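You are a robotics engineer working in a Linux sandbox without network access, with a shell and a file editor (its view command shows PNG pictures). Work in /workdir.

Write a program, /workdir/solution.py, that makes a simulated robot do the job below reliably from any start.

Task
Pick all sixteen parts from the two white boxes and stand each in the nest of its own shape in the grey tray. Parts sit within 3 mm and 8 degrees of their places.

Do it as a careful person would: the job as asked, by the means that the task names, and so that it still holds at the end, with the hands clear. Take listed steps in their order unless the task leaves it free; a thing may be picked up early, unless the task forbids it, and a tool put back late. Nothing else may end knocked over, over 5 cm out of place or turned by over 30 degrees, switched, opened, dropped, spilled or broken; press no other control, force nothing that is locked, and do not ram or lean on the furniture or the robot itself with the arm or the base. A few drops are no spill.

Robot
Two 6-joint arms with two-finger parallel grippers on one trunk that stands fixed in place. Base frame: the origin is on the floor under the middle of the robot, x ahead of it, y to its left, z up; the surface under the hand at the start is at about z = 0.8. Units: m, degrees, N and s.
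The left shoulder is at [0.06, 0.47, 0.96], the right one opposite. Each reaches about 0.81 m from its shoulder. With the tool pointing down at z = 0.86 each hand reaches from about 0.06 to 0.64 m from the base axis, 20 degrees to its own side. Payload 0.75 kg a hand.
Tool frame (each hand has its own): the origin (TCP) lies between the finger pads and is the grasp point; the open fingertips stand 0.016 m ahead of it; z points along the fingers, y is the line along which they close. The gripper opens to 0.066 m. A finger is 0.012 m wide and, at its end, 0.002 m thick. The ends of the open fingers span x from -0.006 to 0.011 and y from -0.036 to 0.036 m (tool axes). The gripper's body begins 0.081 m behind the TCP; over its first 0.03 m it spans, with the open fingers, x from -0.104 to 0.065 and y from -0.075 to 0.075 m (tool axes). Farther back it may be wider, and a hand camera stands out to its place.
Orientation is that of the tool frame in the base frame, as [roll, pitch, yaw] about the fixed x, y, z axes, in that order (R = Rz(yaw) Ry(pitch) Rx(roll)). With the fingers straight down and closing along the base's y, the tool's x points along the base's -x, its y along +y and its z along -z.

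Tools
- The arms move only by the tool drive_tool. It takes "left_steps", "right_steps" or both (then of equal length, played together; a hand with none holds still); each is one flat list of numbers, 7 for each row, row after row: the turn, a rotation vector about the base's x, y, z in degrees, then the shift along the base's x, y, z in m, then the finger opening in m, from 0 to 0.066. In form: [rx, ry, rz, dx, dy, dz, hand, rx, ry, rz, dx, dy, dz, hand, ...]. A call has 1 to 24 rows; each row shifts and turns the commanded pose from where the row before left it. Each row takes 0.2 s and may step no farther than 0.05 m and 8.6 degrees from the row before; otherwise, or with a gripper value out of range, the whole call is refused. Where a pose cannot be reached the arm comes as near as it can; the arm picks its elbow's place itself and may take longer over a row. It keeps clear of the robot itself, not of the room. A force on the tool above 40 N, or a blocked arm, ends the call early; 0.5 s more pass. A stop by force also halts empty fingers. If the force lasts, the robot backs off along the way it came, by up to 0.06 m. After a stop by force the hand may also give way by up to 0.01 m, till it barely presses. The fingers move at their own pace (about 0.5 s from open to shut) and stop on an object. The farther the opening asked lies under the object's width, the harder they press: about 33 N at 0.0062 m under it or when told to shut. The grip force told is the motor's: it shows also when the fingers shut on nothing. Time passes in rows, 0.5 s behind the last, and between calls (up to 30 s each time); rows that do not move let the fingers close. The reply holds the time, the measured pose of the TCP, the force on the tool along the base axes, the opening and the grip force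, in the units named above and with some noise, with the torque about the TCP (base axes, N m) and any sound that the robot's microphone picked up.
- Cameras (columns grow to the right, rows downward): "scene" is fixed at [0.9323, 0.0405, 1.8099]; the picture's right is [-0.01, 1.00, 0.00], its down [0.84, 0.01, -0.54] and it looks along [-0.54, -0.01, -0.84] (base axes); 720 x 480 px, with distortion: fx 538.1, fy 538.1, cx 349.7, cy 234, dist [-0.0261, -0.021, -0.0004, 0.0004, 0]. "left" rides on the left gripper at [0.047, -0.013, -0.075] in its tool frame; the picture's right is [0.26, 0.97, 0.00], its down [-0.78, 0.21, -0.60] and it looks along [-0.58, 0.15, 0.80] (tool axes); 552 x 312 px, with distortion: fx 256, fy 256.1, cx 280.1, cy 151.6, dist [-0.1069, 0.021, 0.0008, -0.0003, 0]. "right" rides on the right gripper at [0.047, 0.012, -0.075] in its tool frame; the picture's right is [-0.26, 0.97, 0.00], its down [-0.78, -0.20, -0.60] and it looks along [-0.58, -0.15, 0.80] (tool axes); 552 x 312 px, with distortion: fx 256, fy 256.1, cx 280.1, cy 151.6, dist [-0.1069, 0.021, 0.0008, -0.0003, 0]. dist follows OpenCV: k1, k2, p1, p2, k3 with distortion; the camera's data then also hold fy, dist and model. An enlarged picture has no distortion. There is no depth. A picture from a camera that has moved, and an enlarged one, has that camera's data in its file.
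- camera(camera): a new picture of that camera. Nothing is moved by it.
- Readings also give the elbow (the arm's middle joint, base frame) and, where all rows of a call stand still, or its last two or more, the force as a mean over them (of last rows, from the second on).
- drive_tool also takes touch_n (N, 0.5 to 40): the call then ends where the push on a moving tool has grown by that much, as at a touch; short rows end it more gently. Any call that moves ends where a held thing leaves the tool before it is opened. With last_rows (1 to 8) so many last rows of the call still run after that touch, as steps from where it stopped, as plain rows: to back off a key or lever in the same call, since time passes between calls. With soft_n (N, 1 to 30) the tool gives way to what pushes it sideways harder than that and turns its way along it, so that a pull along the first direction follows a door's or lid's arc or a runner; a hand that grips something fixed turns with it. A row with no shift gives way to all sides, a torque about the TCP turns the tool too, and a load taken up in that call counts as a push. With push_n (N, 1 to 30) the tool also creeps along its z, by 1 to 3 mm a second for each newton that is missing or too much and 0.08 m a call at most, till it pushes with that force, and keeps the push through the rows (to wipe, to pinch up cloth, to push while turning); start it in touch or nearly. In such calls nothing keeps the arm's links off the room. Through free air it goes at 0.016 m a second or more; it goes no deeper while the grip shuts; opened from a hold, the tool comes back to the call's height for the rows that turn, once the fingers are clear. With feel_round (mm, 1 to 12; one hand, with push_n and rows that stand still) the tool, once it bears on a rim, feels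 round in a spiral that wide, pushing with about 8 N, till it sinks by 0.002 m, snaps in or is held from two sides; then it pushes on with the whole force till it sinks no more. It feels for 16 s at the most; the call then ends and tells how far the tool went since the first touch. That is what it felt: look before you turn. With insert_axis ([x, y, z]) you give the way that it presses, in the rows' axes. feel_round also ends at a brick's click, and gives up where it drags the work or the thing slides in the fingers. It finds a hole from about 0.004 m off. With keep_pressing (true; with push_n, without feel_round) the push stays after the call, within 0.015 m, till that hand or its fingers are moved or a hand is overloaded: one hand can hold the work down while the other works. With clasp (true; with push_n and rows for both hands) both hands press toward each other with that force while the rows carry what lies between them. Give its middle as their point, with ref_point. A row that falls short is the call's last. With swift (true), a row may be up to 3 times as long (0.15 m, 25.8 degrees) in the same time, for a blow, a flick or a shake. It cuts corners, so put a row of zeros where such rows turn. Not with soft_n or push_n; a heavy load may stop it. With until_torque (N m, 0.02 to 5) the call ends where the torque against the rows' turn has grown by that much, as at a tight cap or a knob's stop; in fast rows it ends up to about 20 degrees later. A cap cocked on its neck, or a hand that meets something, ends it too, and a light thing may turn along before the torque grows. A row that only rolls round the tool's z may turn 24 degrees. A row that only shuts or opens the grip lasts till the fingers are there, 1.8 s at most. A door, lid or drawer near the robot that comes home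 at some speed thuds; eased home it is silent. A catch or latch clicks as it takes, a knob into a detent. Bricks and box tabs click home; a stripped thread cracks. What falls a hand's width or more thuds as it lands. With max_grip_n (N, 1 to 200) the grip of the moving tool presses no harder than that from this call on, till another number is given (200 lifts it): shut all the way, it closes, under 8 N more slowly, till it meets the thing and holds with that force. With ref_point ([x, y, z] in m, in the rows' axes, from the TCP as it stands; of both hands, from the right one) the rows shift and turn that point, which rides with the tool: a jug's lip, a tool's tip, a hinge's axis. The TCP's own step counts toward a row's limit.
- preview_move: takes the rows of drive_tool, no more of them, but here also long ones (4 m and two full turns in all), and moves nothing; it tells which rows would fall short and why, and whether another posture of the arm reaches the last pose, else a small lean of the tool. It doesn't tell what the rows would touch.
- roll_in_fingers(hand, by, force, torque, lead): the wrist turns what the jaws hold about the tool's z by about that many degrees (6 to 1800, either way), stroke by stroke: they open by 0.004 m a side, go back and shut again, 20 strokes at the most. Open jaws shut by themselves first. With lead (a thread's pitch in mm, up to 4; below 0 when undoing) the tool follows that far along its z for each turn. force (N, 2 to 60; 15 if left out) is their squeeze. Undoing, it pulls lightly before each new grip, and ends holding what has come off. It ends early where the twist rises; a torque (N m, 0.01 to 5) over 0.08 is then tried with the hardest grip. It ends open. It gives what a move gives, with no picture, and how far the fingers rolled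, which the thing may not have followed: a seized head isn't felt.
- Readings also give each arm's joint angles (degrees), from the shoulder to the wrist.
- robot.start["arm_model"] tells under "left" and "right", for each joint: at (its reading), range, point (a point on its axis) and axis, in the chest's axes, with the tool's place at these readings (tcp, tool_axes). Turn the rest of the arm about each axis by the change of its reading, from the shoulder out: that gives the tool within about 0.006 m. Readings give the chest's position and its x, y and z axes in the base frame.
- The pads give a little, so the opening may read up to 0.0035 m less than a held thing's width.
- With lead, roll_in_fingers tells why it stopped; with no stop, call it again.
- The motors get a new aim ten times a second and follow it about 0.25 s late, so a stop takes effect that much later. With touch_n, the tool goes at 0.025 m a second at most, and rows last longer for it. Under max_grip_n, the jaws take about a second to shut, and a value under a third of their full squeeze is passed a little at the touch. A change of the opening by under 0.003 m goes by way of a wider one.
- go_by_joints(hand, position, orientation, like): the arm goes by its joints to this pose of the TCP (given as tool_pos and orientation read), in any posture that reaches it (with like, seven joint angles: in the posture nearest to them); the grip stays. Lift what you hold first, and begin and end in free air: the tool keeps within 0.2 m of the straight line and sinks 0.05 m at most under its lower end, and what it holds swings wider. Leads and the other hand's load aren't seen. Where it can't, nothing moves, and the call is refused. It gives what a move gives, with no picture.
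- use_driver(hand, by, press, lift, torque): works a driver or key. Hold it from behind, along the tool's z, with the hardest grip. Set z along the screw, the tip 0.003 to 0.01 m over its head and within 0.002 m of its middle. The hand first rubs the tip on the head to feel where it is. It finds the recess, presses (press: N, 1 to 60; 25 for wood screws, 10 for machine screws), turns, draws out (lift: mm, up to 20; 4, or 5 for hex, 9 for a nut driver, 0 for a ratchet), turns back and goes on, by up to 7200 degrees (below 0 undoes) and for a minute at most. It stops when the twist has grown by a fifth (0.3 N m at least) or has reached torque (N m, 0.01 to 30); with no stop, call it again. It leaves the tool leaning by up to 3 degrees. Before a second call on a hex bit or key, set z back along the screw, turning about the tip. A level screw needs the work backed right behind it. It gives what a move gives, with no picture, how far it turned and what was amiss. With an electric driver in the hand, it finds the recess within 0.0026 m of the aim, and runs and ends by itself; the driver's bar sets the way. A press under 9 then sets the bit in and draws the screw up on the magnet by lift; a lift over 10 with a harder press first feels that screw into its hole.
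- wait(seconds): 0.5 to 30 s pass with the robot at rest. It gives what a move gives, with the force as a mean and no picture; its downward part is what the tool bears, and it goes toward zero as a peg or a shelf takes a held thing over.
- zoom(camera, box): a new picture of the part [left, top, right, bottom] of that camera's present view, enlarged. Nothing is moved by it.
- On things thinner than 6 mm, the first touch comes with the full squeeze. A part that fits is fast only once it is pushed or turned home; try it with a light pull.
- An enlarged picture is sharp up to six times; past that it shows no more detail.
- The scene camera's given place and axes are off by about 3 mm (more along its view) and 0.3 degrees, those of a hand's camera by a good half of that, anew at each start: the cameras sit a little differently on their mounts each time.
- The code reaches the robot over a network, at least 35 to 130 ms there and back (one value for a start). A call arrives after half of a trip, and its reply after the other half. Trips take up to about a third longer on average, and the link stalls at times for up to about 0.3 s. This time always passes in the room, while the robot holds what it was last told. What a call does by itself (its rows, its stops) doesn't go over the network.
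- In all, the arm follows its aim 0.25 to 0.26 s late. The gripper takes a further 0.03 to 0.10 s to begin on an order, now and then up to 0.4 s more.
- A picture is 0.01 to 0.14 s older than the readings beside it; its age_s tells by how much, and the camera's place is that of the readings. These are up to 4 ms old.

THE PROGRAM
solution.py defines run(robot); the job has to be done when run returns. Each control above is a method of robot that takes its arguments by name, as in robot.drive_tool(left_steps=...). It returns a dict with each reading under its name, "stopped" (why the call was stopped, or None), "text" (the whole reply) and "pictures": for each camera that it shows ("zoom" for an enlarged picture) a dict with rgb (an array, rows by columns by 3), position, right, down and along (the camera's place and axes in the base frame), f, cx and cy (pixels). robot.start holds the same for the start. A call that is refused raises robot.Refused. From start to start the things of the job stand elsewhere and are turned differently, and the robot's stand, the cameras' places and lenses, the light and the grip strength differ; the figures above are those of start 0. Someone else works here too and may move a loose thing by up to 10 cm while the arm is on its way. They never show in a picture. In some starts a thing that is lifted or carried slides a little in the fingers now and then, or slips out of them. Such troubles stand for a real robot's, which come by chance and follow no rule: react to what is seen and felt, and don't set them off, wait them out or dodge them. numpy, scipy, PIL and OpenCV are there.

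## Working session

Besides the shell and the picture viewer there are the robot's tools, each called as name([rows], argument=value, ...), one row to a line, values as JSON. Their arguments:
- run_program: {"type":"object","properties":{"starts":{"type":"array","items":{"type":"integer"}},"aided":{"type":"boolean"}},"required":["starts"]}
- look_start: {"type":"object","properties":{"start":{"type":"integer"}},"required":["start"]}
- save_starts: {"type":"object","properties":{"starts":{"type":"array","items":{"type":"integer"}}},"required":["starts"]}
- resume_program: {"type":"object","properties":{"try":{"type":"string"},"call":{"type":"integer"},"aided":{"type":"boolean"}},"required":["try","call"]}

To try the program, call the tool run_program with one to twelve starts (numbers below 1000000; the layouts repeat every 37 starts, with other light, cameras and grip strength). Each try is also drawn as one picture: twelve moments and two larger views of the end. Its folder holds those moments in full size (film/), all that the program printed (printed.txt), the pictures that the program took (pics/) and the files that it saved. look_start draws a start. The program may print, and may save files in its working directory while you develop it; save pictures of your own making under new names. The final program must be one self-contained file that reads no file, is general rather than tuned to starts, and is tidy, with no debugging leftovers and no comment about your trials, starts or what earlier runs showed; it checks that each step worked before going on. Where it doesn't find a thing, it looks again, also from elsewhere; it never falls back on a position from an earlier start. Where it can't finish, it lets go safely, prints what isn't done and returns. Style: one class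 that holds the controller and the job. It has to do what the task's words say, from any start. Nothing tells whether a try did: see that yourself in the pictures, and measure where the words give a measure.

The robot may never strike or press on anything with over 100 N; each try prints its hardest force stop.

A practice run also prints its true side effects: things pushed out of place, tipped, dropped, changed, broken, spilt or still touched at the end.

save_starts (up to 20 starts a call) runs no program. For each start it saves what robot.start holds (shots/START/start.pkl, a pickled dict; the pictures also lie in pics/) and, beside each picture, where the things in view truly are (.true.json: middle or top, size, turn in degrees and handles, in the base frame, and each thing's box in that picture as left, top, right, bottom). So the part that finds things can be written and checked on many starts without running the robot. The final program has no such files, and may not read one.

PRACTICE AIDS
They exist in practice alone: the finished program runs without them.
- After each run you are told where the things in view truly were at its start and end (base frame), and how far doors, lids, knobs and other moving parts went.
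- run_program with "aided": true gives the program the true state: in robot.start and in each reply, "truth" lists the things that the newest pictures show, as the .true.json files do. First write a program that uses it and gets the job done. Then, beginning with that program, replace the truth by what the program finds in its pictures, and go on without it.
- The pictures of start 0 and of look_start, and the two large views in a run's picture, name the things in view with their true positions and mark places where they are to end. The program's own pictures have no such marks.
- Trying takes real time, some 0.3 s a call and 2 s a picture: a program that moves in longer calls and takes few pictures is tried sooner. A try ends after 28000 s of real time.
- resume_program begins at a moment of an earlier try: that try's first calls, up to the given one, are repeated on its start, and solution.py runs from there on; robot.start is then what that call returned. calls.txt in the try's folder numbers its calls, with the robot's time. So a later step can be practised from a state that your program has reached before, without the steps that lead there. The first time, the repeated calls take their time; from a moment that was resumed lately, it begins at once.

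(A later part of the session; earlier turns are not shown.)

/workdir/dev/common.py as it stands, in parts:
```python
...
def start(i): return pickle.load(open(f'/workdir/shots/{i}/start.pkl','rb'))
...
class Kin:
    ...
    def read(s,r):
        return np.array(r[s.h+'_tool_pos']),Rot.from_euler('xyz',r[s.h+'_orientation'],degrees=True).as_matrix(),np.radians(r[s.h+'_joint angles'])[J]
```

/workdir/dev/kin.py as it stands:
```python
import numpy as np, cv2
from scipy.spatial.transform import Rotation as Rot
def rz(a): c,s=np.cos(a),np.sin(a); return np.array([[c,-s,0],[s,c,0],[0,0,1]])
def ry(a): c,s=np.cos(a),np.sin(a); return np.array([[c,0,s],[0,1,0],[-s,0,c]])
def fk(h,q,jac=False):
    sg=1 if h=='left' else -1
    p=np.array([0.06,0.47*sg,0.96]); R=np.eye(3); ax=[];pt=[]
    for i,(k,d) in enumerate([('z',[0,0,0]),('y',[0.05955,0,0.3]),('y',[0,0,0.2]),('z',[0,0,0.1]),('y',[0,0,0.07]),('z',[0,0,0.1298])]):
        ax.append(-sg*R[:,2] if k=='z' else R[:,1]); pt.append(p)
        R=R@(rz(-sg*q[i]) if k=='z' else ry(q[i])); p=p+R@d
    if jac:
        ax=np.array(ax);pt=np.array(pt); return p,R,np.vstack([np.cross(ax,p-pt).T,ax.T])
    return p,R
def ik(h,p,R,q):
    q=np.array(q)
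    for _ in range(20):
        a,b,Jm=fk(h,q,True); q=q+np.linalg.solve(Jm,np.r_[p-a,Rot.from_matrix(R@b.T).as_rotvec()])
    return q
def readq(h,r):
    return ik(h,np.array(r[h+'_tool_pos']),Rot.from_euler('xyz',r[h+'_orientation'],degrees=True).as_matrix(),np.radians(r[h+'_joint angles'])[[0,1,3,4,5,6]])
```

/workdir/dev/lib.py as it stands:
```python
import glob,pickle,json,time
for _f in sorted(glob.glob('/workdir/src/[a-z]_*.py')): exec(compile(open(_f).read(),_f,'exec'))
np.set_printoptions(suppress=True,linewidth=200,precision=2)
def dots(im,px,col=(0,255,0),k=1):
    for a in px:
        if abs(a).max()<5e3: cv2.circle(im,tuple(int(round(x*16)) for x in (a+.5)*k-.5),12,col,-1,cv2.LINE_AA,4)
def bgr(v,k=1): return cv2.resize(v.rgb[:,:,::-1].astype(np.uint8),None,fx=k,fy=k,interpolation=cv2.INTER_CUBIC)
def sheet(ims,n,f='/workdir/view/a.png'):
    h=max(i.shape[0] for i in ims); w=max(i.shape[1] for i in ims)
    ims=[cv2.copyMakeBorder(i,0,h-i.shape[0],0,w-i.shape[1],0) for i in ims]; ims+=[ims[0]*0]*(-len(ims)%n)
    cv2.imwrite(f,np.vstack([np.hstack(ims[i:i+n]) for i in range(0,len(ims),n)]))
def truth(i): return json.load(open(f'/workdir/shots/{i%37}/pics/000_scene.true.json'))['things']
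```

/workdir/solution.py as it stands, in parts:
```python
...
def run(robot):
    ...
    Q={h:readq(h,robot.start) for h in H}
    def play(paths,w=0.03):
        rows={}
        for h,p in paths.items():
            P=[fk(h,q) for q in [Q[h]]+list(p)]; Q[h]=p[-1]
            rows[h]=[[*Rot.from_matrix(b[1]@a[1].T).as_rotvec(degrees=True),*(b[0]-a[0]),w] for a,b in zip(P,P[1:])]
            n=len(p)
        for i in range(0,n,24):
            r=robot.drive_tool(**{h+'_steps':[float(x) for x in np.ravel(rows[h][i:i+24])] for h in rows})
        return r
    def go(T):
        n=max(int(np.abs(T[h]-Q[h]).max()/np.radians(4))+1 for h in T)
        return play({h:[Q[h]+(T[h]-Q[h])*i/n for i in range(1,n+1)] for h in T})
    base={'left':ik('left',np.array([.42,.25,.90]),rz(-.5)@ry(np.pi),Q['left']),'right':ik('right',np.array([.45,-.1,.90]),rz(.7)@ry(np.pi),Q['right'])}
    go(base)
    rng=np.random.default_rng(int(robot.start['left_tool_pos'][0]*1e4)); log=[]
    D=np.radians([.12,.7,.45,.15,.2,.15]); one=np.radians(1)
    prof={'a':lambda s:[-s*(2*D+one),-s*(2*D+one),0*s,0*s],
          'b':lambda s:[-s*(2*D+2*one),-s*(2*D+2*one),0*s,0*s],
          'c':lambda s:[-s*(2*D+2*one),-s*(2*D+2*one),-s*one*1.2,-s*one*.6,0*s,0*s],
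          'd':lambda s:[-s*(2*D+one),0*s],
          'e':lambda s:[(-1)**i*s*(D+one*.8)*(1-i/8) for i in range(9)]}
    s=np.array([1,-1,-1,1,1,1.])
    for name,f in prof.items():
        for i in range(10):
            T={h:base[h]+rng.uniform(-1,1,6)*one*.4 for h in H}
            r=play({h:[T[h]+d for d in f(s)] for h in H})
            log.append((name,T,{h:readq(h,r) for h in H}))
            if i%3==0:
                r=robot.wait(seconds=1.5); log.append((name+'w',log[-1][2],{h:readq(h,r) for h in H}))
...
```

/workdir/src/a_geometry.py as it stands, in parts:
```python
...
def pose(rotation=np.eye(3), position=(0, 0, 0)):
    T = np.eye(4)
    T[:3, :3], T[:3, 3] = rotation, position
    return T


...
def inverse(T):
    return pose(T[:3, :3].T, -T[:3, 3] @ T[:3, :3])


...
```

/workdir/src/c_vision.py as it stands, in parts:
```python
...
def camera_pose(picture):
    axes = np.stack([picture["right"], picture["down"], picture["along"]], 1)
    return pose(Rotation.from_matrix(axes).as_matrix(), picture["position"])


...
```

run_program(starts=[7], aided=true)

```text
start 7: the program crashed; ended at 27 s after 16 calls; force stops 0; side effects: none; picture: runs/009_start7/film.png
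truly, at the start (base frame, m): grey nest tray middle [0.468, -0.058, 0.811], turned -92.0 degrees; hex spacer middle [0.541, -0.401, 0.822], turned 28.0 degrees; hex spacer middle [0.393, 0.433, 0.818], turned -57.0 degrees; hex spacer middle [0.324, 0.274, 0.818], turned 27.0 degrees; round billet middle [0.456, 0.337, 0.823], turned -167.0 degrees; round billet middle [0.559, 0.434, 0.819], turned 103.0 degrees; guide pin middle [0.346, 0.179, 0.821], turned -84.0 degrees; guide pin middle [0.342, 0.083, 0.821], turned 21.0 degrees; square block middle [0.627, -0.284, 0.82], turned -1.0 degrees; square block middle [0.332, -0.489, 0.82], turned -96.0 degrees; corner stop middle [0.518, 0.336, 0.822], turned 39.0 degrees; corner stop middle [0.395, -0.419, 0.822], turned 176.0 degrees; clamp wedge middle [0.516, 0.275, 0.822], turned 90.0 degrees; clamp wedge middle [0.397, -0.299, 0.822], turned 23.0 degrees; feed cam middle [0.331, -0.178, 0.818], turned -106.0 degrees; feed cam middle [0.33, -0.323, 0.818], turned 25.0 degrees
truly, at the end (base frame, m): grey nest tray middle [0.468, -0.058, 0.811], turned -92.0 degrees; hex spacer middle [0.541, -0.401, 0.822], turned 28.0 degrees; hex spacer middle [0.393, 0.433, 0.818], turned -57.0 degrees; hex spacer middle [0.324, 0.274, 0.818], turned 27.0 degrees; round billet middle [0.456, 0.337, 0.823], turned -167.0 degrees; round billet middle [0.559, 0.434, 0.819], turned 103.0 degrees; guide pin middle [0.346, 0.179, 0.821], turned -84.0 degrees; guide pin middle [0.342, 0.083, 0.821], turned 21.0 degrees; square block middle [0.627, -0.284, 0.82], turned -1.0 degrees; square block middle [0.332, -0.489, 0.82], turned -96.0 degrees; corner stop middle [0.518, 0.336, 0.822], turned 39.0 degrees; corner stop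 middle [0.395, -0.419, 0.822], turned 176.0 degrees; clamp wedge middle [0.516, 0.275, 0.822], turned 90.0 degrees; clamp wedge middle [0.397, -0.299, 0.822], turned 23.0 degrees; feed cam middle [0.331, -0.178, 0.818], turned -106.0 degrees; feed cam middle [0.33, -0.323, 0.818], turned 25.0 degrees
Traceback (most recent call last):
  File "solution.py", line 51, in run
    r=play({h:[T[h]+d for d in f(s)] for h in H})
  File "solution.py", line 33, in play
    r=robot.drive_tool(**{h+'_steps':[float(x) for x in np.ravel(rows[h][i:i+24])] for h in rows})
Refused: row 1 steps farther than a row can; nothing moved
```

```bash
cd /workdir && sed -i 's/2\*D+2\*one/D+1.6*one/g; s/2\*D+one/2*D+.6*one/g; s/D+one\*.8/D+one*.5/' solution.py
```

```text
(no output)
```

run_program(starts=[7], aided=true)

```text
start 7: the program ran to its end; ended at 130 s after 71 calls; force stops 0; side effects: none; picture: runs/010_start7/film.png
truly, at the start (base frame, m): grey nest tray middle [0.468, -0.058, 0.811], turned -92.0 degrees; hex spacer middle [0.541, -0.401, 0.822], turned 28.0 degrees; hex spacer middle [0.393, 0.433, 0.818], turned -57.0 degrees; hex spacer middle [0.324, 0.274, 0.818], turned 27.0 degrees; round billet middle [0.456, 0.337, 0.823], turned -167.0 degrees; round billet middle [0.559, 0.434, 0.819], turned 103.0 degrees; guide pin middle [0.346, 0.179, 0.821], turned -84.0 degrees; guide pin middle [0.342, 0.083, 0.821], turned 21.0 degrees; square block middle [0.627, -0.284, 0.82], turned -1.0 degrees; square block middle [0.332, -0.489, 0.82], turned -96.0 degrees; corner stop middle [0.518, 0.336, 0.822], turned 39.0 degrees; corner stop middle [0.395, -0.419, 0.822], turned 176.0 degrees; clamp wedge middle [0.516, 0.275, 0.822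], turned 90.0 degrees; clamp wedge middle [0.397, -0.299, 0.822], turned 23.0 degrees; feed cam middle [0.331, -0.178, 0.818], turned -106.0 degrees; feed cam middle [0.33, -0.323, 0.818], turned 25.0 degrees
truly, at the end (base frame, m): grey nest tray middle [0.468, -0.058, 0.811], turned -92.0 degrees; hex spacer middle [0.541, -0.401, 0.822], turned 28.0 degrees; hex spacer middle [0.393, 0.433, 0.818], turned -57.0 degrees; hex spacer middle [0.324, 0.274, 0.818], turned 27.0 degrees; round billet middle [0.456, 0.337, 0.823], turned -167.0 degrees; round billet middle [0.559, 0.434, 0.819], turned 103.0 degrees; guide pin middle [0.346, 0.179, 0.821], turned -84.0 degrees; guide pin middle [0.342, 0.083, 0.821], turned 21.0 degrees; square block middle [0.627, -0.284, 0.82], turned -1.0 degrees; square block middle [0.332, -0.489, 0.82], turned -96.0 degrees; corner stop middle [0.518, 0.336, 0.822], turned 39.0 degrees; corner stop middle [0.395, -0.419, 0.822], turned 176.0 degrees; clamp wedge middle [0.516, 0.275, 0.822], turned 90.0 degrees; clamp wedge middle [0.397, -0.299, 0.822], turned 23.0 degrees; feed cam middle [0.331, -0.178, 0.818], turned -106.0 degrees; feed cam middle [0.33, -0.323, 0.818], turned 25.0 degrees
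a l [-0.64  0.53  0.86  0.99  0.37 -1.15] [0.118 0.163 0.213 0.112 0.199 0.16 ]
a r [-0.32  1.23  0.74  0.72  0.   -0.42] [0.104 0.157 0.149 0.09  0.125 0.186]
aw l [ 0.01 -0.   -0.18 -0.    0.08  0.02] [0.022 0.013 0.029 0.001 0.016 0.023]
aw r [ 0.   -0.07  0.   -0.01 -0.03  0.  ] [0.011 0.053 0.099 0.001 0.049 0.011]
b l [-0.62  0.33  1.24  0.91  0.2  -1.19] [0.133 0.221 0.288 0.165 0.21  0.179]
b r [-0.23  1.21  1.05  0.74 -0.19 -0.53] [0.128 0.21  0.315 0.129 0.174 0.074]
bw l [ 0.   -0.06 -0.1  -0.    0.02  0.01] [0.004 0.043 0.045 0.001 0.05  0.003]
bw r [ 0.   -0.13  0.05 -0.   -0.06  0.07] [0.011 0.083 0.128 0.002 0.092 0.036]
c l [-0.54  0.56  0.85  0.9   0.44 -0.97] [0.072 0.147 0.168 0.086 0.168 0.11 ]
c r [-0.35  1.27  0.97  0.63 -0.23 -0.54] [0.115 0.195 0.409 0.14  0.229 0.148]
cw l [ 0.01 -0.05 -0.11  0.03  0.03  0.  ] [0.01  0.061 0.077 0.05  0.064 0.032]
cw r [ 0.   -0.05 -0.1   0.03  0.06 -0.  ] [0.034 0.022 0.062 0.046 0.042 0.04 ]
d l [-0.67  0.3   0.73  0.92  0.63 -1.13] [0.165 0.155 0.173 0.093 0.241 0.165]
d r [-0.45  1.02  0.73  0.67 -0.05 -0.54] [0.05  0.185 0.383 0.068 0.283 0.136]
dw l [ 0.02 -0.04 -0.03  0.07 -0.1   0.03] [0.021 0.02  0.015 0.051 0.104 0.042]
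dw r [ 0.03 -0.05 -0.11  0.03  0.02  0.03] [0.03  0.028 0.092 0.049 0.055 0.038]
e l [-0.43 -0.41  0.56  1.11  0.49 -0.96] [0.091 0.158 0.147 0.08  0.134 0.196]
e r [-0.29  0.42  0.73  0.77 -0.18 -0.28] [0.077 0.23  0.219 0.075 0.185 0.141]
ew l [-0.01 -0.01 -0.03 -0.   -0.   -0.01] [0.005 0.018 0.037 0.002 0.066 0.005]
ew r [ 0.   -0.01 -0.03 -0.    0.01  0.  ] [0.003 0.038 0.066 0.003 0.077 0.003]
```

```bash
cd /workdir && python3 - <<'E'
import pickle,numpy as np
np.set_printoptions(suppress=True,linewidth=200,precision=2)
log=pickle.load(open('runs/010_start7/out.pkl','rb'))
for n in 'ac':
  for h in ('left',):
    L=[l for l in log if l[0]==n]; T=np.degrees([l[1][h] for l in L]); q=np.degrees([l[2][h] for l in L])
    print(n,h,T.mean(0)); print(np.c_[T-T.mean(0),0*T[:,0]+99,q-T-(q-T).mean(0)])
E
head -20 runs/010_start7/calls.txt | cut -c1-200; ls runs/006_start14 runs/007_start7; tail -30 runs/007_start7/printed.txt | cut -c1-200
```

```text
a left [31.35 18.16 96.75 -0.1  65.03  2.78]
[[-0.11 -0.21  0.13 -0.04  0.17 -0.01 99.   -0.18  0.19  0.07  0.17 -0.28 -0.31]
 [ 0.22  0.3   0.08 -0.2  -0.42  0.03 99.   -0.2  -0.09  0.29  0.12 -0.29 -0.16]
 [ 0.22 -0.22 -0.25 -0.05 -0.12  0.35 99.   -0.07  0.23 -0.13  0.08  0.06  0.  ]
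 [-0.24 -0.05 -0.15 -0.25 -0.21 -0.27 99.    0.02 -0.04  0.01  0.04  0.1  -0.04]
 [ 0.14  0.16 -0.2  -0.1   0.31 -0.37 99.   -0.01 -0.1  -0.21  0.03  0.31  0.27]
 [ 0.04  0.27 -0.06  0.3  -0.07 -0.02 99.    0.22  0.18 -0.26 -0.14  0.    0.33]
 [-0.24 -0.29  0.29  0.15 -0.11  0.37 99.    0.03 -0.04  0.13  0.01 -0.21  0.06]
 [ 0.21 -0.07  0.37 -0.16 -0.08  0.1  99.    0.18  0.12 -0.3  -0.23  0.34  0.07]
 [ 0.08 -0.08 -0.12  0.32  0.25  0.11 99.   -0.02 -0.12  0.12  0.05 -0.09 -0.08]
 [-0.31  0.19 -0.1   0.04  0.3  -0.28 99.    0.03 -0.33  0.28 -0.12  0.04 -0.14]]
c left [31.35 18.08 96.94  0.05 64.96  2.73]
[[-0.13  0.07 -0.05  0.33  0.01  0.29 99.   -0.08 -0.18  0.31 -0.07 -0.23  0.05]
 [-0.01  0.31  0.21 -0.41  0.05  0.06 99.    0.04 -0.22  0.08  0.11  0.04 -0.15]
 [ 0.2  -0.02  0.24  0.25  0.18 -0.02 99.   -0.09  0.06  0.01  0.13 -0.03 -0.06]
 [-0.08 -0.01  0.14  0.04 -0.26 -0.28 99.   -0.   -0.1   0.2  -0.03 -0.31  0.05]
 [-0.1  -0.21  0.02  0.17  0.41 -0.02 99.    0.03  0.03 -0.06 -0.15  0.06 -0.1 ]
 [ 0.28  0.23 -0.14 -0.3  -0.16 -0.1  99.    0.07  0.09 -0.16 -0.01  0.21  0.14]
 [ 0.03 -0.3  -0.36 -0.03 -0.    0.34 99.   -0.04 -0.16  0.17 -0.09 -0.1  -0.06]
 [-0.28  0.29  0.14  0.33  0.25  0.05 99.   -0.09  0.14 -0.26  0.06  0.28 -0.11]
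 [ 0.28 -0.19 -0.36 -0.11 -0.31 -0.34 99.    0.03  0.07  0.01 -0.02 -0.07  0.06]
 [-0.19 -0.17  0.16 -0.27 -0.16  0.02 99.    0.15  0.28 -0.3   0.07  0.14  0.18]]
1 3.6 s drive_tool
2 5.1 s drive_tool
3 7.2 s wait
4 8.7 s drive_tool
5 10.1 s drive_tool
6 11.6 s drive_tool
7 13.7 s wait
8 15.2 s drive_tool
9 16.6 s drive_tool
10 18.1 s drive_tool
11 20.2 s wait
12 21.6 s drive_tool
13 23.1 s drive_tool
14 24.6 s drive_tool
15 26.7 s wait
16 28.1 s drive_tool
17 30.3 s wait
18 31.7 s drive_tool
19 33.2 s drive_tool
20 34.6 s drive_tool
runs/006_start14:
calls.txt
film
film.png
out.pkl
pics
printed.txt
solution.py

runs/007_start7:
calls.txt
film
film.png
out.pkl
pics
printed.txt
solution.py
[36.0134826  51.13779378 51.05063599 91.24912555 58.32443938 30.6279001 ]
```

```bash
cd /workdir && sed -n '/^def run/,$p' runs/006_start14/solution.py && sed -n '/^def run/,$p' runs/007_start7/solution.py && cat dev/t4.py
```

```text
def run(robot):
    out=[]; H=('left','right')
    cmd={h:(np.array(robot.start[h+'_tool_pos']),Rot.from_euler('xyz',robot.start[h+'_orientation'],degrees=True).as_matrix()) for h in H}
    def go(T,tag,n=None):
        D={h:(T[h][0]-cmd[h][0],Rot.from_matrix(T[h][1]@cmd[h][1].T).as_rotvec(degrees=True)) for h in H}
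        n=n or max(int(max(np.linalg.norm(d)/0.03,np.linalg.norm(rv)/6))+1 for d,rv in D.values())
        r=robot.drive_tool(**{h+'_steps':[float(x) for x in [*(D[h][1]/n),*(D[h][0]/n),0.066]*n] for h in H})
        cmd.update(T); out.append((tag,dict(cmd),r))
    q0=np.radians([45,25,75,0,80,10.])
    T0={h:fk(h,q0) for h in H}
    go(T0,'go')
    for i in range(3): go(T0,'still')
    out.append(('wait',dict(cmd),robot.wait(seconds=3)))
    for j in range(6):
        for s in list(range(1,8))+list(range(6,-8,-1))+[0]:
            q=q0.copy(); q[j]+=np.radians(0.3)*s
            e=np.zeros(6); e[j]=s*(0.002 if j<3 else np.radians(0.5))
            go({'left':fk('left',q),'right':(T0['right'][0]+e[:3],Rot.from_rotvec(e[3:]).as_matrix()@T0['right'][1])},f'j{j}')
    for k in range(3):
      for sg in (1,-1):
        go({h:fk(h,q0+sg*np.radians([5,5,-8,20,10,40])*(0.3,1,1.5)[k]) for h in H},'big'); go(T0,'back'); go(T0,'still')
    pickle.dump((robot.start,out),open('out.pkl','wb'))
def run(robot):
    out=[]; pics=[]; H=('left','right')
    Q={h:readq(h,robot.start) for h in H}
    def go(T,tag,n=None,w=0.066):
        n=n or max(int(np.abs(T[h]-Q[h]).max()/np.radians(4))+1 for h in T)
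        rows={}
        for h in T:
            P=[fk(h,Q[h]+(T[h]-Q[h])*i/n) for i in range(n+1)]
            rows[h]=[[*Rot.from_matrix(b[1]@a[1].T).as_rotvec(degrees=True),*(b[0]-a[0]),w] for a,b in zip(P,P[1:])]
        for i in range(0,n,24):
            r=robot.drive_tool(**{h+'_steps':[float(x) for x in np.ravel(rows[h][i:i+24])] for h in T})
        Q.update(T); out.append((tag,dict(Q),r)); return r
    q0=np.radians([25,35,60,0,80,10.])
    go({h:q0 for h in H},'go')
    for jl,jr in((4,2),(1,0)):
        for s in list(range(1,21))+list(range(19,-11,-1))+[0]:
            a=q0.copy(); a[jl]+=np.radians(0.1)*s; b=q0.copy(); b[jr]+=np.radians(0.1 if jr else 0.04)*s
            go({'left':a,'right':b},f'j{jl}{jr}')
    go({'right':np.radians([0,-10,100,0,80,0])},'go')
    sc=robot.start['pictures']['scene']; P=np.array([0.5,-0.06,1.02])
    v=P+[0,.08,0]-sc['position']; v/=np.linalg.norm(v); z=np.array([0,-1.,0]); z-=v*(z@v); z/=np.linalg.norm(z)
    R0=np.stack([np.cross(v,z),v,z],1)
    q=ik('left',P,R0,np.radians([35,40,60,90,50,0])); q[5]=(q[5]+np.pi)%(2*np.pi)-np.pi; print(np.degrees(q))
    go({'left':np.radians([25,15,60,0,80,10.])},'go')
    for a,w in((0,0.066),(90,0.066),(90,0.026),(180,0.026),(-90,0.026)):
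        qq=q.copy(); qq[5]=(q[5]+np.radians(a)+np.pi)%(2*np.pi)-np.pi
        if abs(qq[5])>3: continue
        r=go({'left':qq},'show',w=w); r=go({'left':qq},'show',n=3,w=w)
        c=P+[0,.11,0]-sc['position']; u=sc['cx']+sc['f']*(c@sc['right'])/(c@sc['along']); vv=sc['cy']+sc['f']*(c@sc['down'])/(c@sc['along'])
        pics.append((r,robot.zoom(camera='scene',box=[u-96,vv-64,u+96,vv+80]),robot.camera(camera='left')))
    pickle.dump((robot.start,out,pics),open('out.pkl','wb'))
from vis0 import *
s,o,pics=pickle.load(open('runs/007_start7/out.pkl','rb'))
q0=np.radians([25,35,60,0,80,10.])
rows={}
for tag,Q,r in o:
    if tag[0]=='j':
        for h,j in(('left',int(tag[1])),('right',int(tag[2]))):
            rows.setdefault(j,[]).append(int(round(100*np.degrees(readq(h,r)-q0)[j])))
for j,v in rows.items(): print(j,*v[:20],'|',*v[20:])
ims=[]
for r,z,c in pics:
    p=z['pictures']['zoom']; t,R=fk('left',readq('left',r)); v=p['along']@R; k=0 if abs(v[1])>abs(v[0]) else 1
    res=0.0004; a,b=np.meshgrid(np.arange(-.24,.04,res),np.arange(-.12,.10,res))
    uv=proj(p,t+a[...,None]*R[:,2]+b[...,None]*R[:,k]).astype(np.float32)
    im=cv2.remap(p['rgb'],uv,None,cv2.INTER_LINEAR)[:,:,::-1]; im=(255*(im/255.)**.55).astype(np.uint8)
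    for x in range(0,700,50): im[::3,x]=(0,255,0); cv2.putText(im,str(int(x*.4-240)),(x+2,12),0,.4,(0,255,255))
    for y in range(0,550,50): im[y,::3]=(0,255,0); cv2.putText(im,'xy'[k]+str(int(y*.4-120)),(2,y-2),0,.4,(0,255,255))
    ims.append(im); print(v,r['left_width'])
    print(set((t['name'],tuple(t['size'])) for t in c['truth']+z['truth'])-set((t['name'],tuple(t['size'])) for t in truth(0)))
cv2.imwrite('view/a.png',np.vstack([np.hstack(ims[:2]),np.hstack(ims[-2:])]))
```

```bash
cd /workdir && cat > /tmp/x.py <<'E'
import sys; sys.path.insert(0,'dev')
from kin import *
import pickle
s,o,pics=pickle.load(open('runs/007_start7/out.pkl','rb'))
q0=np.radians([25,35,60,0,80,10.])
rows={}
for tag,Q,r in o:
    if tag[0]=='j':
        for h,j in(('left',int(tag[1])),('right',int(tag[2]))):
            rows.setdefault(j,[]).append(np.round(100*np.degrees(readq(h,r)-q0)).astype(int))
for j,v in rows.items():
    v=np.array(v); print(j,*v[:20,j],'|',*v[20:,j]); print('   others ptp',np.ptp(v,axis=0))
E
python3 /tmp/x.py
```

```text
4 2 13 37 40 41 41 37 89 110 111 109 103 118 117 105 117 110 151 164 166 | 170 200 189 193 194 202 206 193 134 136 113 112 112 103 103 57 56 56 56 57 57 45 50 -54 -38 -39 -40 -53 -51 -51 -19
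   others ptp [ 13  44  70  28 260  46]
2 149 131 124 124 128 120 134 130 172 176 177 171 188 187 193 186 246 258 303 304 | 303 279 271 241 221 224 219 192 191 136 142 131 126 103 89 91 89 98 100 100 94 87 54 32 32 4 -44 -47 -69 -109 36
   others ptp [ 15  89 413  29 126  34]
1 -3 4 4 6 4 13 8 9 12 25 55 54 55 61 61 98 114 117 125 129 | 130 128 130 130 132 134 134 133 133 128 133 133 130 124 124 125 116 115 112 116 109 106 100 58 49 48 45 43 33 42 38
   others ptp [ 10 137  36  33  67  12]
0 -31 -31 -29 -13 -13 -12 -12 -11 -10 3 3 4 12 16 16 18 35 36 41 41 | 42 40 39 39 39 38 39 38 33 32 26 20 17 16 10 10 9 -3 -3 -1 -2 -7 -23 -24 -23 -25 -25 -36 -36 -37 -30
   others ptp [79 18 68 11 71 43]
```

```bash
cd /workdir && python3 - <<'E'
s=open('solution.py').read()
i=s.index("    rng=np.random")
s=s[:i].replace("def play(paths,w=0.03):","def play(paths,w=0.03,**kw):").replace("for h in rows})","for h in rows},**kw)")+'''    log=[]
    D=np.radians([.12,.7,.45,.15,.2,.15]); one=np.radians(1); s=np.array([1,-1,-1,1,1,1.]); b=-s*(2*D+.6*one); j1=np.eye(6)[1]*one
    prof={'still':([0*s],{}),'wait':None,'still4':([0*s]*4,{}),'back':([b,b,0*s],{}),'slow':([b]+[b*(1-i/10) for i in range(11)],{}),
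      'j1':([-3*j1,-3*j1,0*s],{}),'j1slow':([-3*j1]+[-3*j1*(1-i/10) for i in range(11)],{}),'touch':([b,b,0*s],dict(touch_n=35))}
    for name,f in prof.items():
        for i in range(14):
            r=play({h:[base[h]+d for d in f[0]] for h in H},**f[1]) if f else robot.wait(seconds=.7)
            log.append((name,r))
    np.set_printoptions(suppress=True,linewidth=200)
    for name in prof:
        for h in H:
            R=[r for n,r in log if n==name][2:]
            e=np.degrees([readq(h,r)-base[h] for r in R]); p=np.array([r[h+'_tool_pos'] for r in R])*1e3
            print(name,h[0],e.std(0).round(2),p.std(0).round(2),np.std([r[h+'_orientation'][1] for r in R]).round(2),np.mean([r[h+'_ft_force'] for r in R],0).round(1))
    pickle.dump(log,open('out.pkl','wb'))
'''
open('solution.py','w').write(s)
E
```

```text
(no output)
```

run_program(starts=[7], aided=true)

```text
start 7: the program ran to its end; ended at 221 s after 113 calls; force stops 0; side effects: none; picture: runs/011_start7/film.png
truly, at the start (base frame, m): grey nest tray middle [0.468, -0.058, 0.811], turned -92.0 degrees; hex spacer middle [0.541, -0.401, 0.822], turned 28.0 degrees; hex spacer middle [0.393, 0.433, 0.818], turned -57.0 degrees; hex spacer middle [0.324, 0.274, 0.818], turned 27.0 degrees; round billet middle [0.456, 0.337, 0.823], turned -167.0 degrees; round billet middle [0.559, 0.434, 0.819], turned 103.0 degrees; guide pin middle [0.346, 0.179, 0.821], turned -84.0 degrees; guide pin middle [0.342, 0.083, 0.821], turned 21.0 degrees; square block middle [0.627, -0.284, 0.82], turned -1.0 degrees; square block middle [0.332, -0.489, 0.82], turned -96.0 degrees; corner stop middle [0.518, 0.336, 0.822], turned 39.0 degrees; corner stop middle [0.395, -0.419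, 0.822], turned 176.0 degrees; clamp wedge middle [0.516, 0.275, 0.822], turned 90.0 degrees; clamp wedge middle [0.397, -0.299, 0.822], turned 23.0 degrees; feed cam middle [0.331, -0.178, 0.818], turned -106.0 degrees; feed cam middle [0.33, -0.323, 0.818], turned 25.0 degrees
truly, at the end (base frame, m): grey nest tray middle [0.468, -0.058, 0.811], turned -92.0 degrees; hex spacer middle [0.541, -0.401, 0.822], turned 28.0 degrees; hex spacer middle [0.393, 0.433, 0.818], turned -57.0 degrees; hex spacer middle [0.324, 0.274, 0.818], turned 27.0 degrees; round billet middle [0.456, 0.337, 0.823], turned -167.0 degrees; round billet middle [0.559, 0.434, 0.819], turned 103.0 degrees; guide pin middle [0.346, 0.179, 0.821], turned -84.0 degrees; guide pin middle [0.342, 0.083, 0.821], turned 21.0 degrees; square block middle [0.627, -0.284, 0.82], turned -1.0 degrees; square block middle [0.332, -0.489, 0.82], turned -96.0 degrees; corner stop middle [0.518, 0.336, 0.822], turned 39.0 degrees; corner stop middle [0.395, -0.419, 0.822], turned 176.0 degrees; clamp wedge middle [0.516, 0.275, 0.822], turned 90.0 degrees; clamp wedge middle [0.397, -0.299, 0.822], turned 23.0 degrees; feed cam middle [0.331, -0.178, 0.818], turned -106.0 degrees; feed cam middle [0.33, -0.323, 0.818], turned 25.0 degrees
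still l [0.01 0.07 0.05 0.   0.04 0.01] [0.11 0.12 0.28] 0.04 [ 3.  -2.  -0.5]
still r [0.01 0.04 0.08 0.   0.08 0.01] [0.18 0.1  0.12] 0.05 [-2.3 -2.1  0.2]
wait l [0.01 0.07 0.04 0.   0.04 0.01] [0.05 0.05 0.35] 0.07 [ 1.4 -0.9 -0.4]
wait r [0.01 0.05 0.08 0.03 0.04 0.01] [0.23 0.09 0.23] 0.0 [-0.9 -0.9  0.2]
still4 l [0.01 0.05 0.03 0.   0.04 0.01] [0.03 0.05 0.33] 0.05 [ 0.4 -0.5 -0.5]
still4 r [0.01 0.01 0.04 0.   0.04 0.01] [0.07 0.05 0.25] 0.0 [-0.4 -0.4  0.3]
back l [0.13 0.1  0.17 0.08 0.24 0.22] [0.58 0.87 1.07] 0.06 [-0.1 -0.2 -2.3]
back r [0.13 0.25 0.55 0.09 0.37 0.19] [0.99 1.12 1.51] 0.14 [ 0.5  0.1 -1.7]
slow l [0.09 0.14 0.18 0.05 0.09 0.15] [0.5  0.8  0.53] 0.07 [ 0.6 -0.2 -2. ]
slow r [0.08 0.14 0.26 0.11 0.24 0.08] [0.52 0.67 0.87] 0.13 [ 1.5  1.6 -1.5]
j1 l [0.09 0.12 0.08 0.06 0.09 0.14] [0.41 0.71 0.86] 0.18 [-1.3  0.7  0.6]
j1 r [0.05 0.26 0.46 0.06 0.37 0.05] [0.43 0.66 1.57] 0.23 [-2.1 -2.1  0.3]
j1slow l [0.06 0.13 0.28 0.09 0.39 0.15] [0.32 0.46 0.85] 0.25 [-2.   1.6  0.4]
j1slow r [0.01 0.16 0.38 0.09 0.41 0.08] [0.46 0.41 1.27] 0.25 [-2.2 -2.2  0.3]
touch l [0.11 0.09 0.13 0.07 0.16 0.19] [0.33 0.79 0.91] 0.07 [ 0.4 -0.1 -2.2]
touch r [0.08 0.15 0.31 0.13 0.21 0.12] [0.39 0.77 1.18] 0.07 [ 0.8  0.8 -1.7]
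```

```bash
cd /workdir
df -h . | tail -1; ls runs/008_start1/pics | head -8; du -sh runs/008_start1; cat runs/008_start1/calls.txt | head -4; cat > /tmp/x.py <<'E'
import sys; sys.path.insert(0,'dev')
from lib import *
import kin
E=[];M=[]
for i in range(37):
    s=pickle.load(open(f'shots/{i}/start.pkl','rb'))
    for h in('left','right'):
        q=np.radians(s[h+'_joint angles'])[[0,1,3,4,5,6]]; E.append(np.r_[(kin.fk(h,q)[0]-s[h+'_tool_pos'])*1e3,s['chest position'],s[h+'_tool_pos'][2]])
    T=pose(Rotation.from_euler('xyz',s['left_orientation'],degrees=True).as_matrix(),s['left_tool_pos']); m=inverse(T)@camera_pose(s['pictures']['left']); M.append(np.r_[m[:3,3]*1e3,m[:3,2],s['pictures']['left']['f']])
print(np.min(E,0),np.max(E,0)); print(np.min(M,0),np.max(M,0))
print(truth(5)[:1],[t for t in truth(5) if 'square' in t['name']],[t for t in truth(1) if 'cam' in t['name']]); print({k:v for k,v in s['pictures']['left'].items() if k!='rgb'})
E
python3 /tmp/x.py
```

```text
/dev/vda        252G  2.0G   80G   3% /
000_left.json
000_left.png
000_right.json
000_right.png
000_scene.json
000_scene.png
002_zoom.json
002_zoom.png
29M	runs/008_start1
1 3.8 s drive_tool
2 3.8 s zoom
3 3.9 s zoom
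4 4.0 s zoom
[-0.75 -0.41 -0.62 -0.   -0.    0.96  1.01] [0.55 0.54 0.62 0.   0.   0.96 1.15]
[ 46.21 -13.35 -75.79  -0.58   0.15   0.8  256.  ] [ 48.22 -11.48 -75.05  -0.57   0.15   0.8  256.  ]
[{'name': 'grey nest tray', 'centre': [0.508, -0.074, 0.811], 'size': [0.344, 0.176, 0.022], 'yaw': -88.0, 'tilt': 0, 'foot_top_z': [0.8, 0.822], 'box': [218, 165, 333, 302]}] [{'name': 'square block', 'centre': [0.536, -0.471, 0.824], 'size': [0.026, 0.026, 0.04], 'yaw': 151.0, 'tilt': 0, 'foot_top_z': [0.804, 0.844], 'box': [214, 112, 229, 130]}, {'name': 'square block', 'centre': [0.681, -0.382, 0.813], 'size': [0.026, 0.026, 0.04], 'yaw': 57.0, 'tilt': 90, 'foot_top_z': [0.8, 0.826], 'box': [168, 150, 185, 168]}] [{'name': 'feed cam', 'centre': [0.51, -0.217, 0.822], 'size': [0.034, 0.025, 0.036], 'yaw': 86.0, 'tilt': 0, 'foot_top_z': [0.804, 0.84], 'box': [241, 155, 256, 169]}, {'name': 'feed cam', 'centre': [0.617, -0.303, 0.822], 'size': [0.034, 0.025, 0.036], 'yaw': 87.0, 'tilt': 19, 'foot_top_z': [0.799, 0.845], 'box': [184, 145, 199, 168]}]
{'position': array([0.28, 0.11, 1.09]), 'right': array([-0.25,  0.97,  0.01]), 'down': array([0.78, 0.2 , 0.59]), 'along': array([ 0.57,  0.16, -0.81]), 'f': 256.0, 'cx': 280.1, 'cy': 151.6, 'fy': 256.1, 'dist': array([-0.11,  0.02,  0.  , -0.  ,  0.  ]), 'model': 'radial', 'age_s': 0.105}
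```

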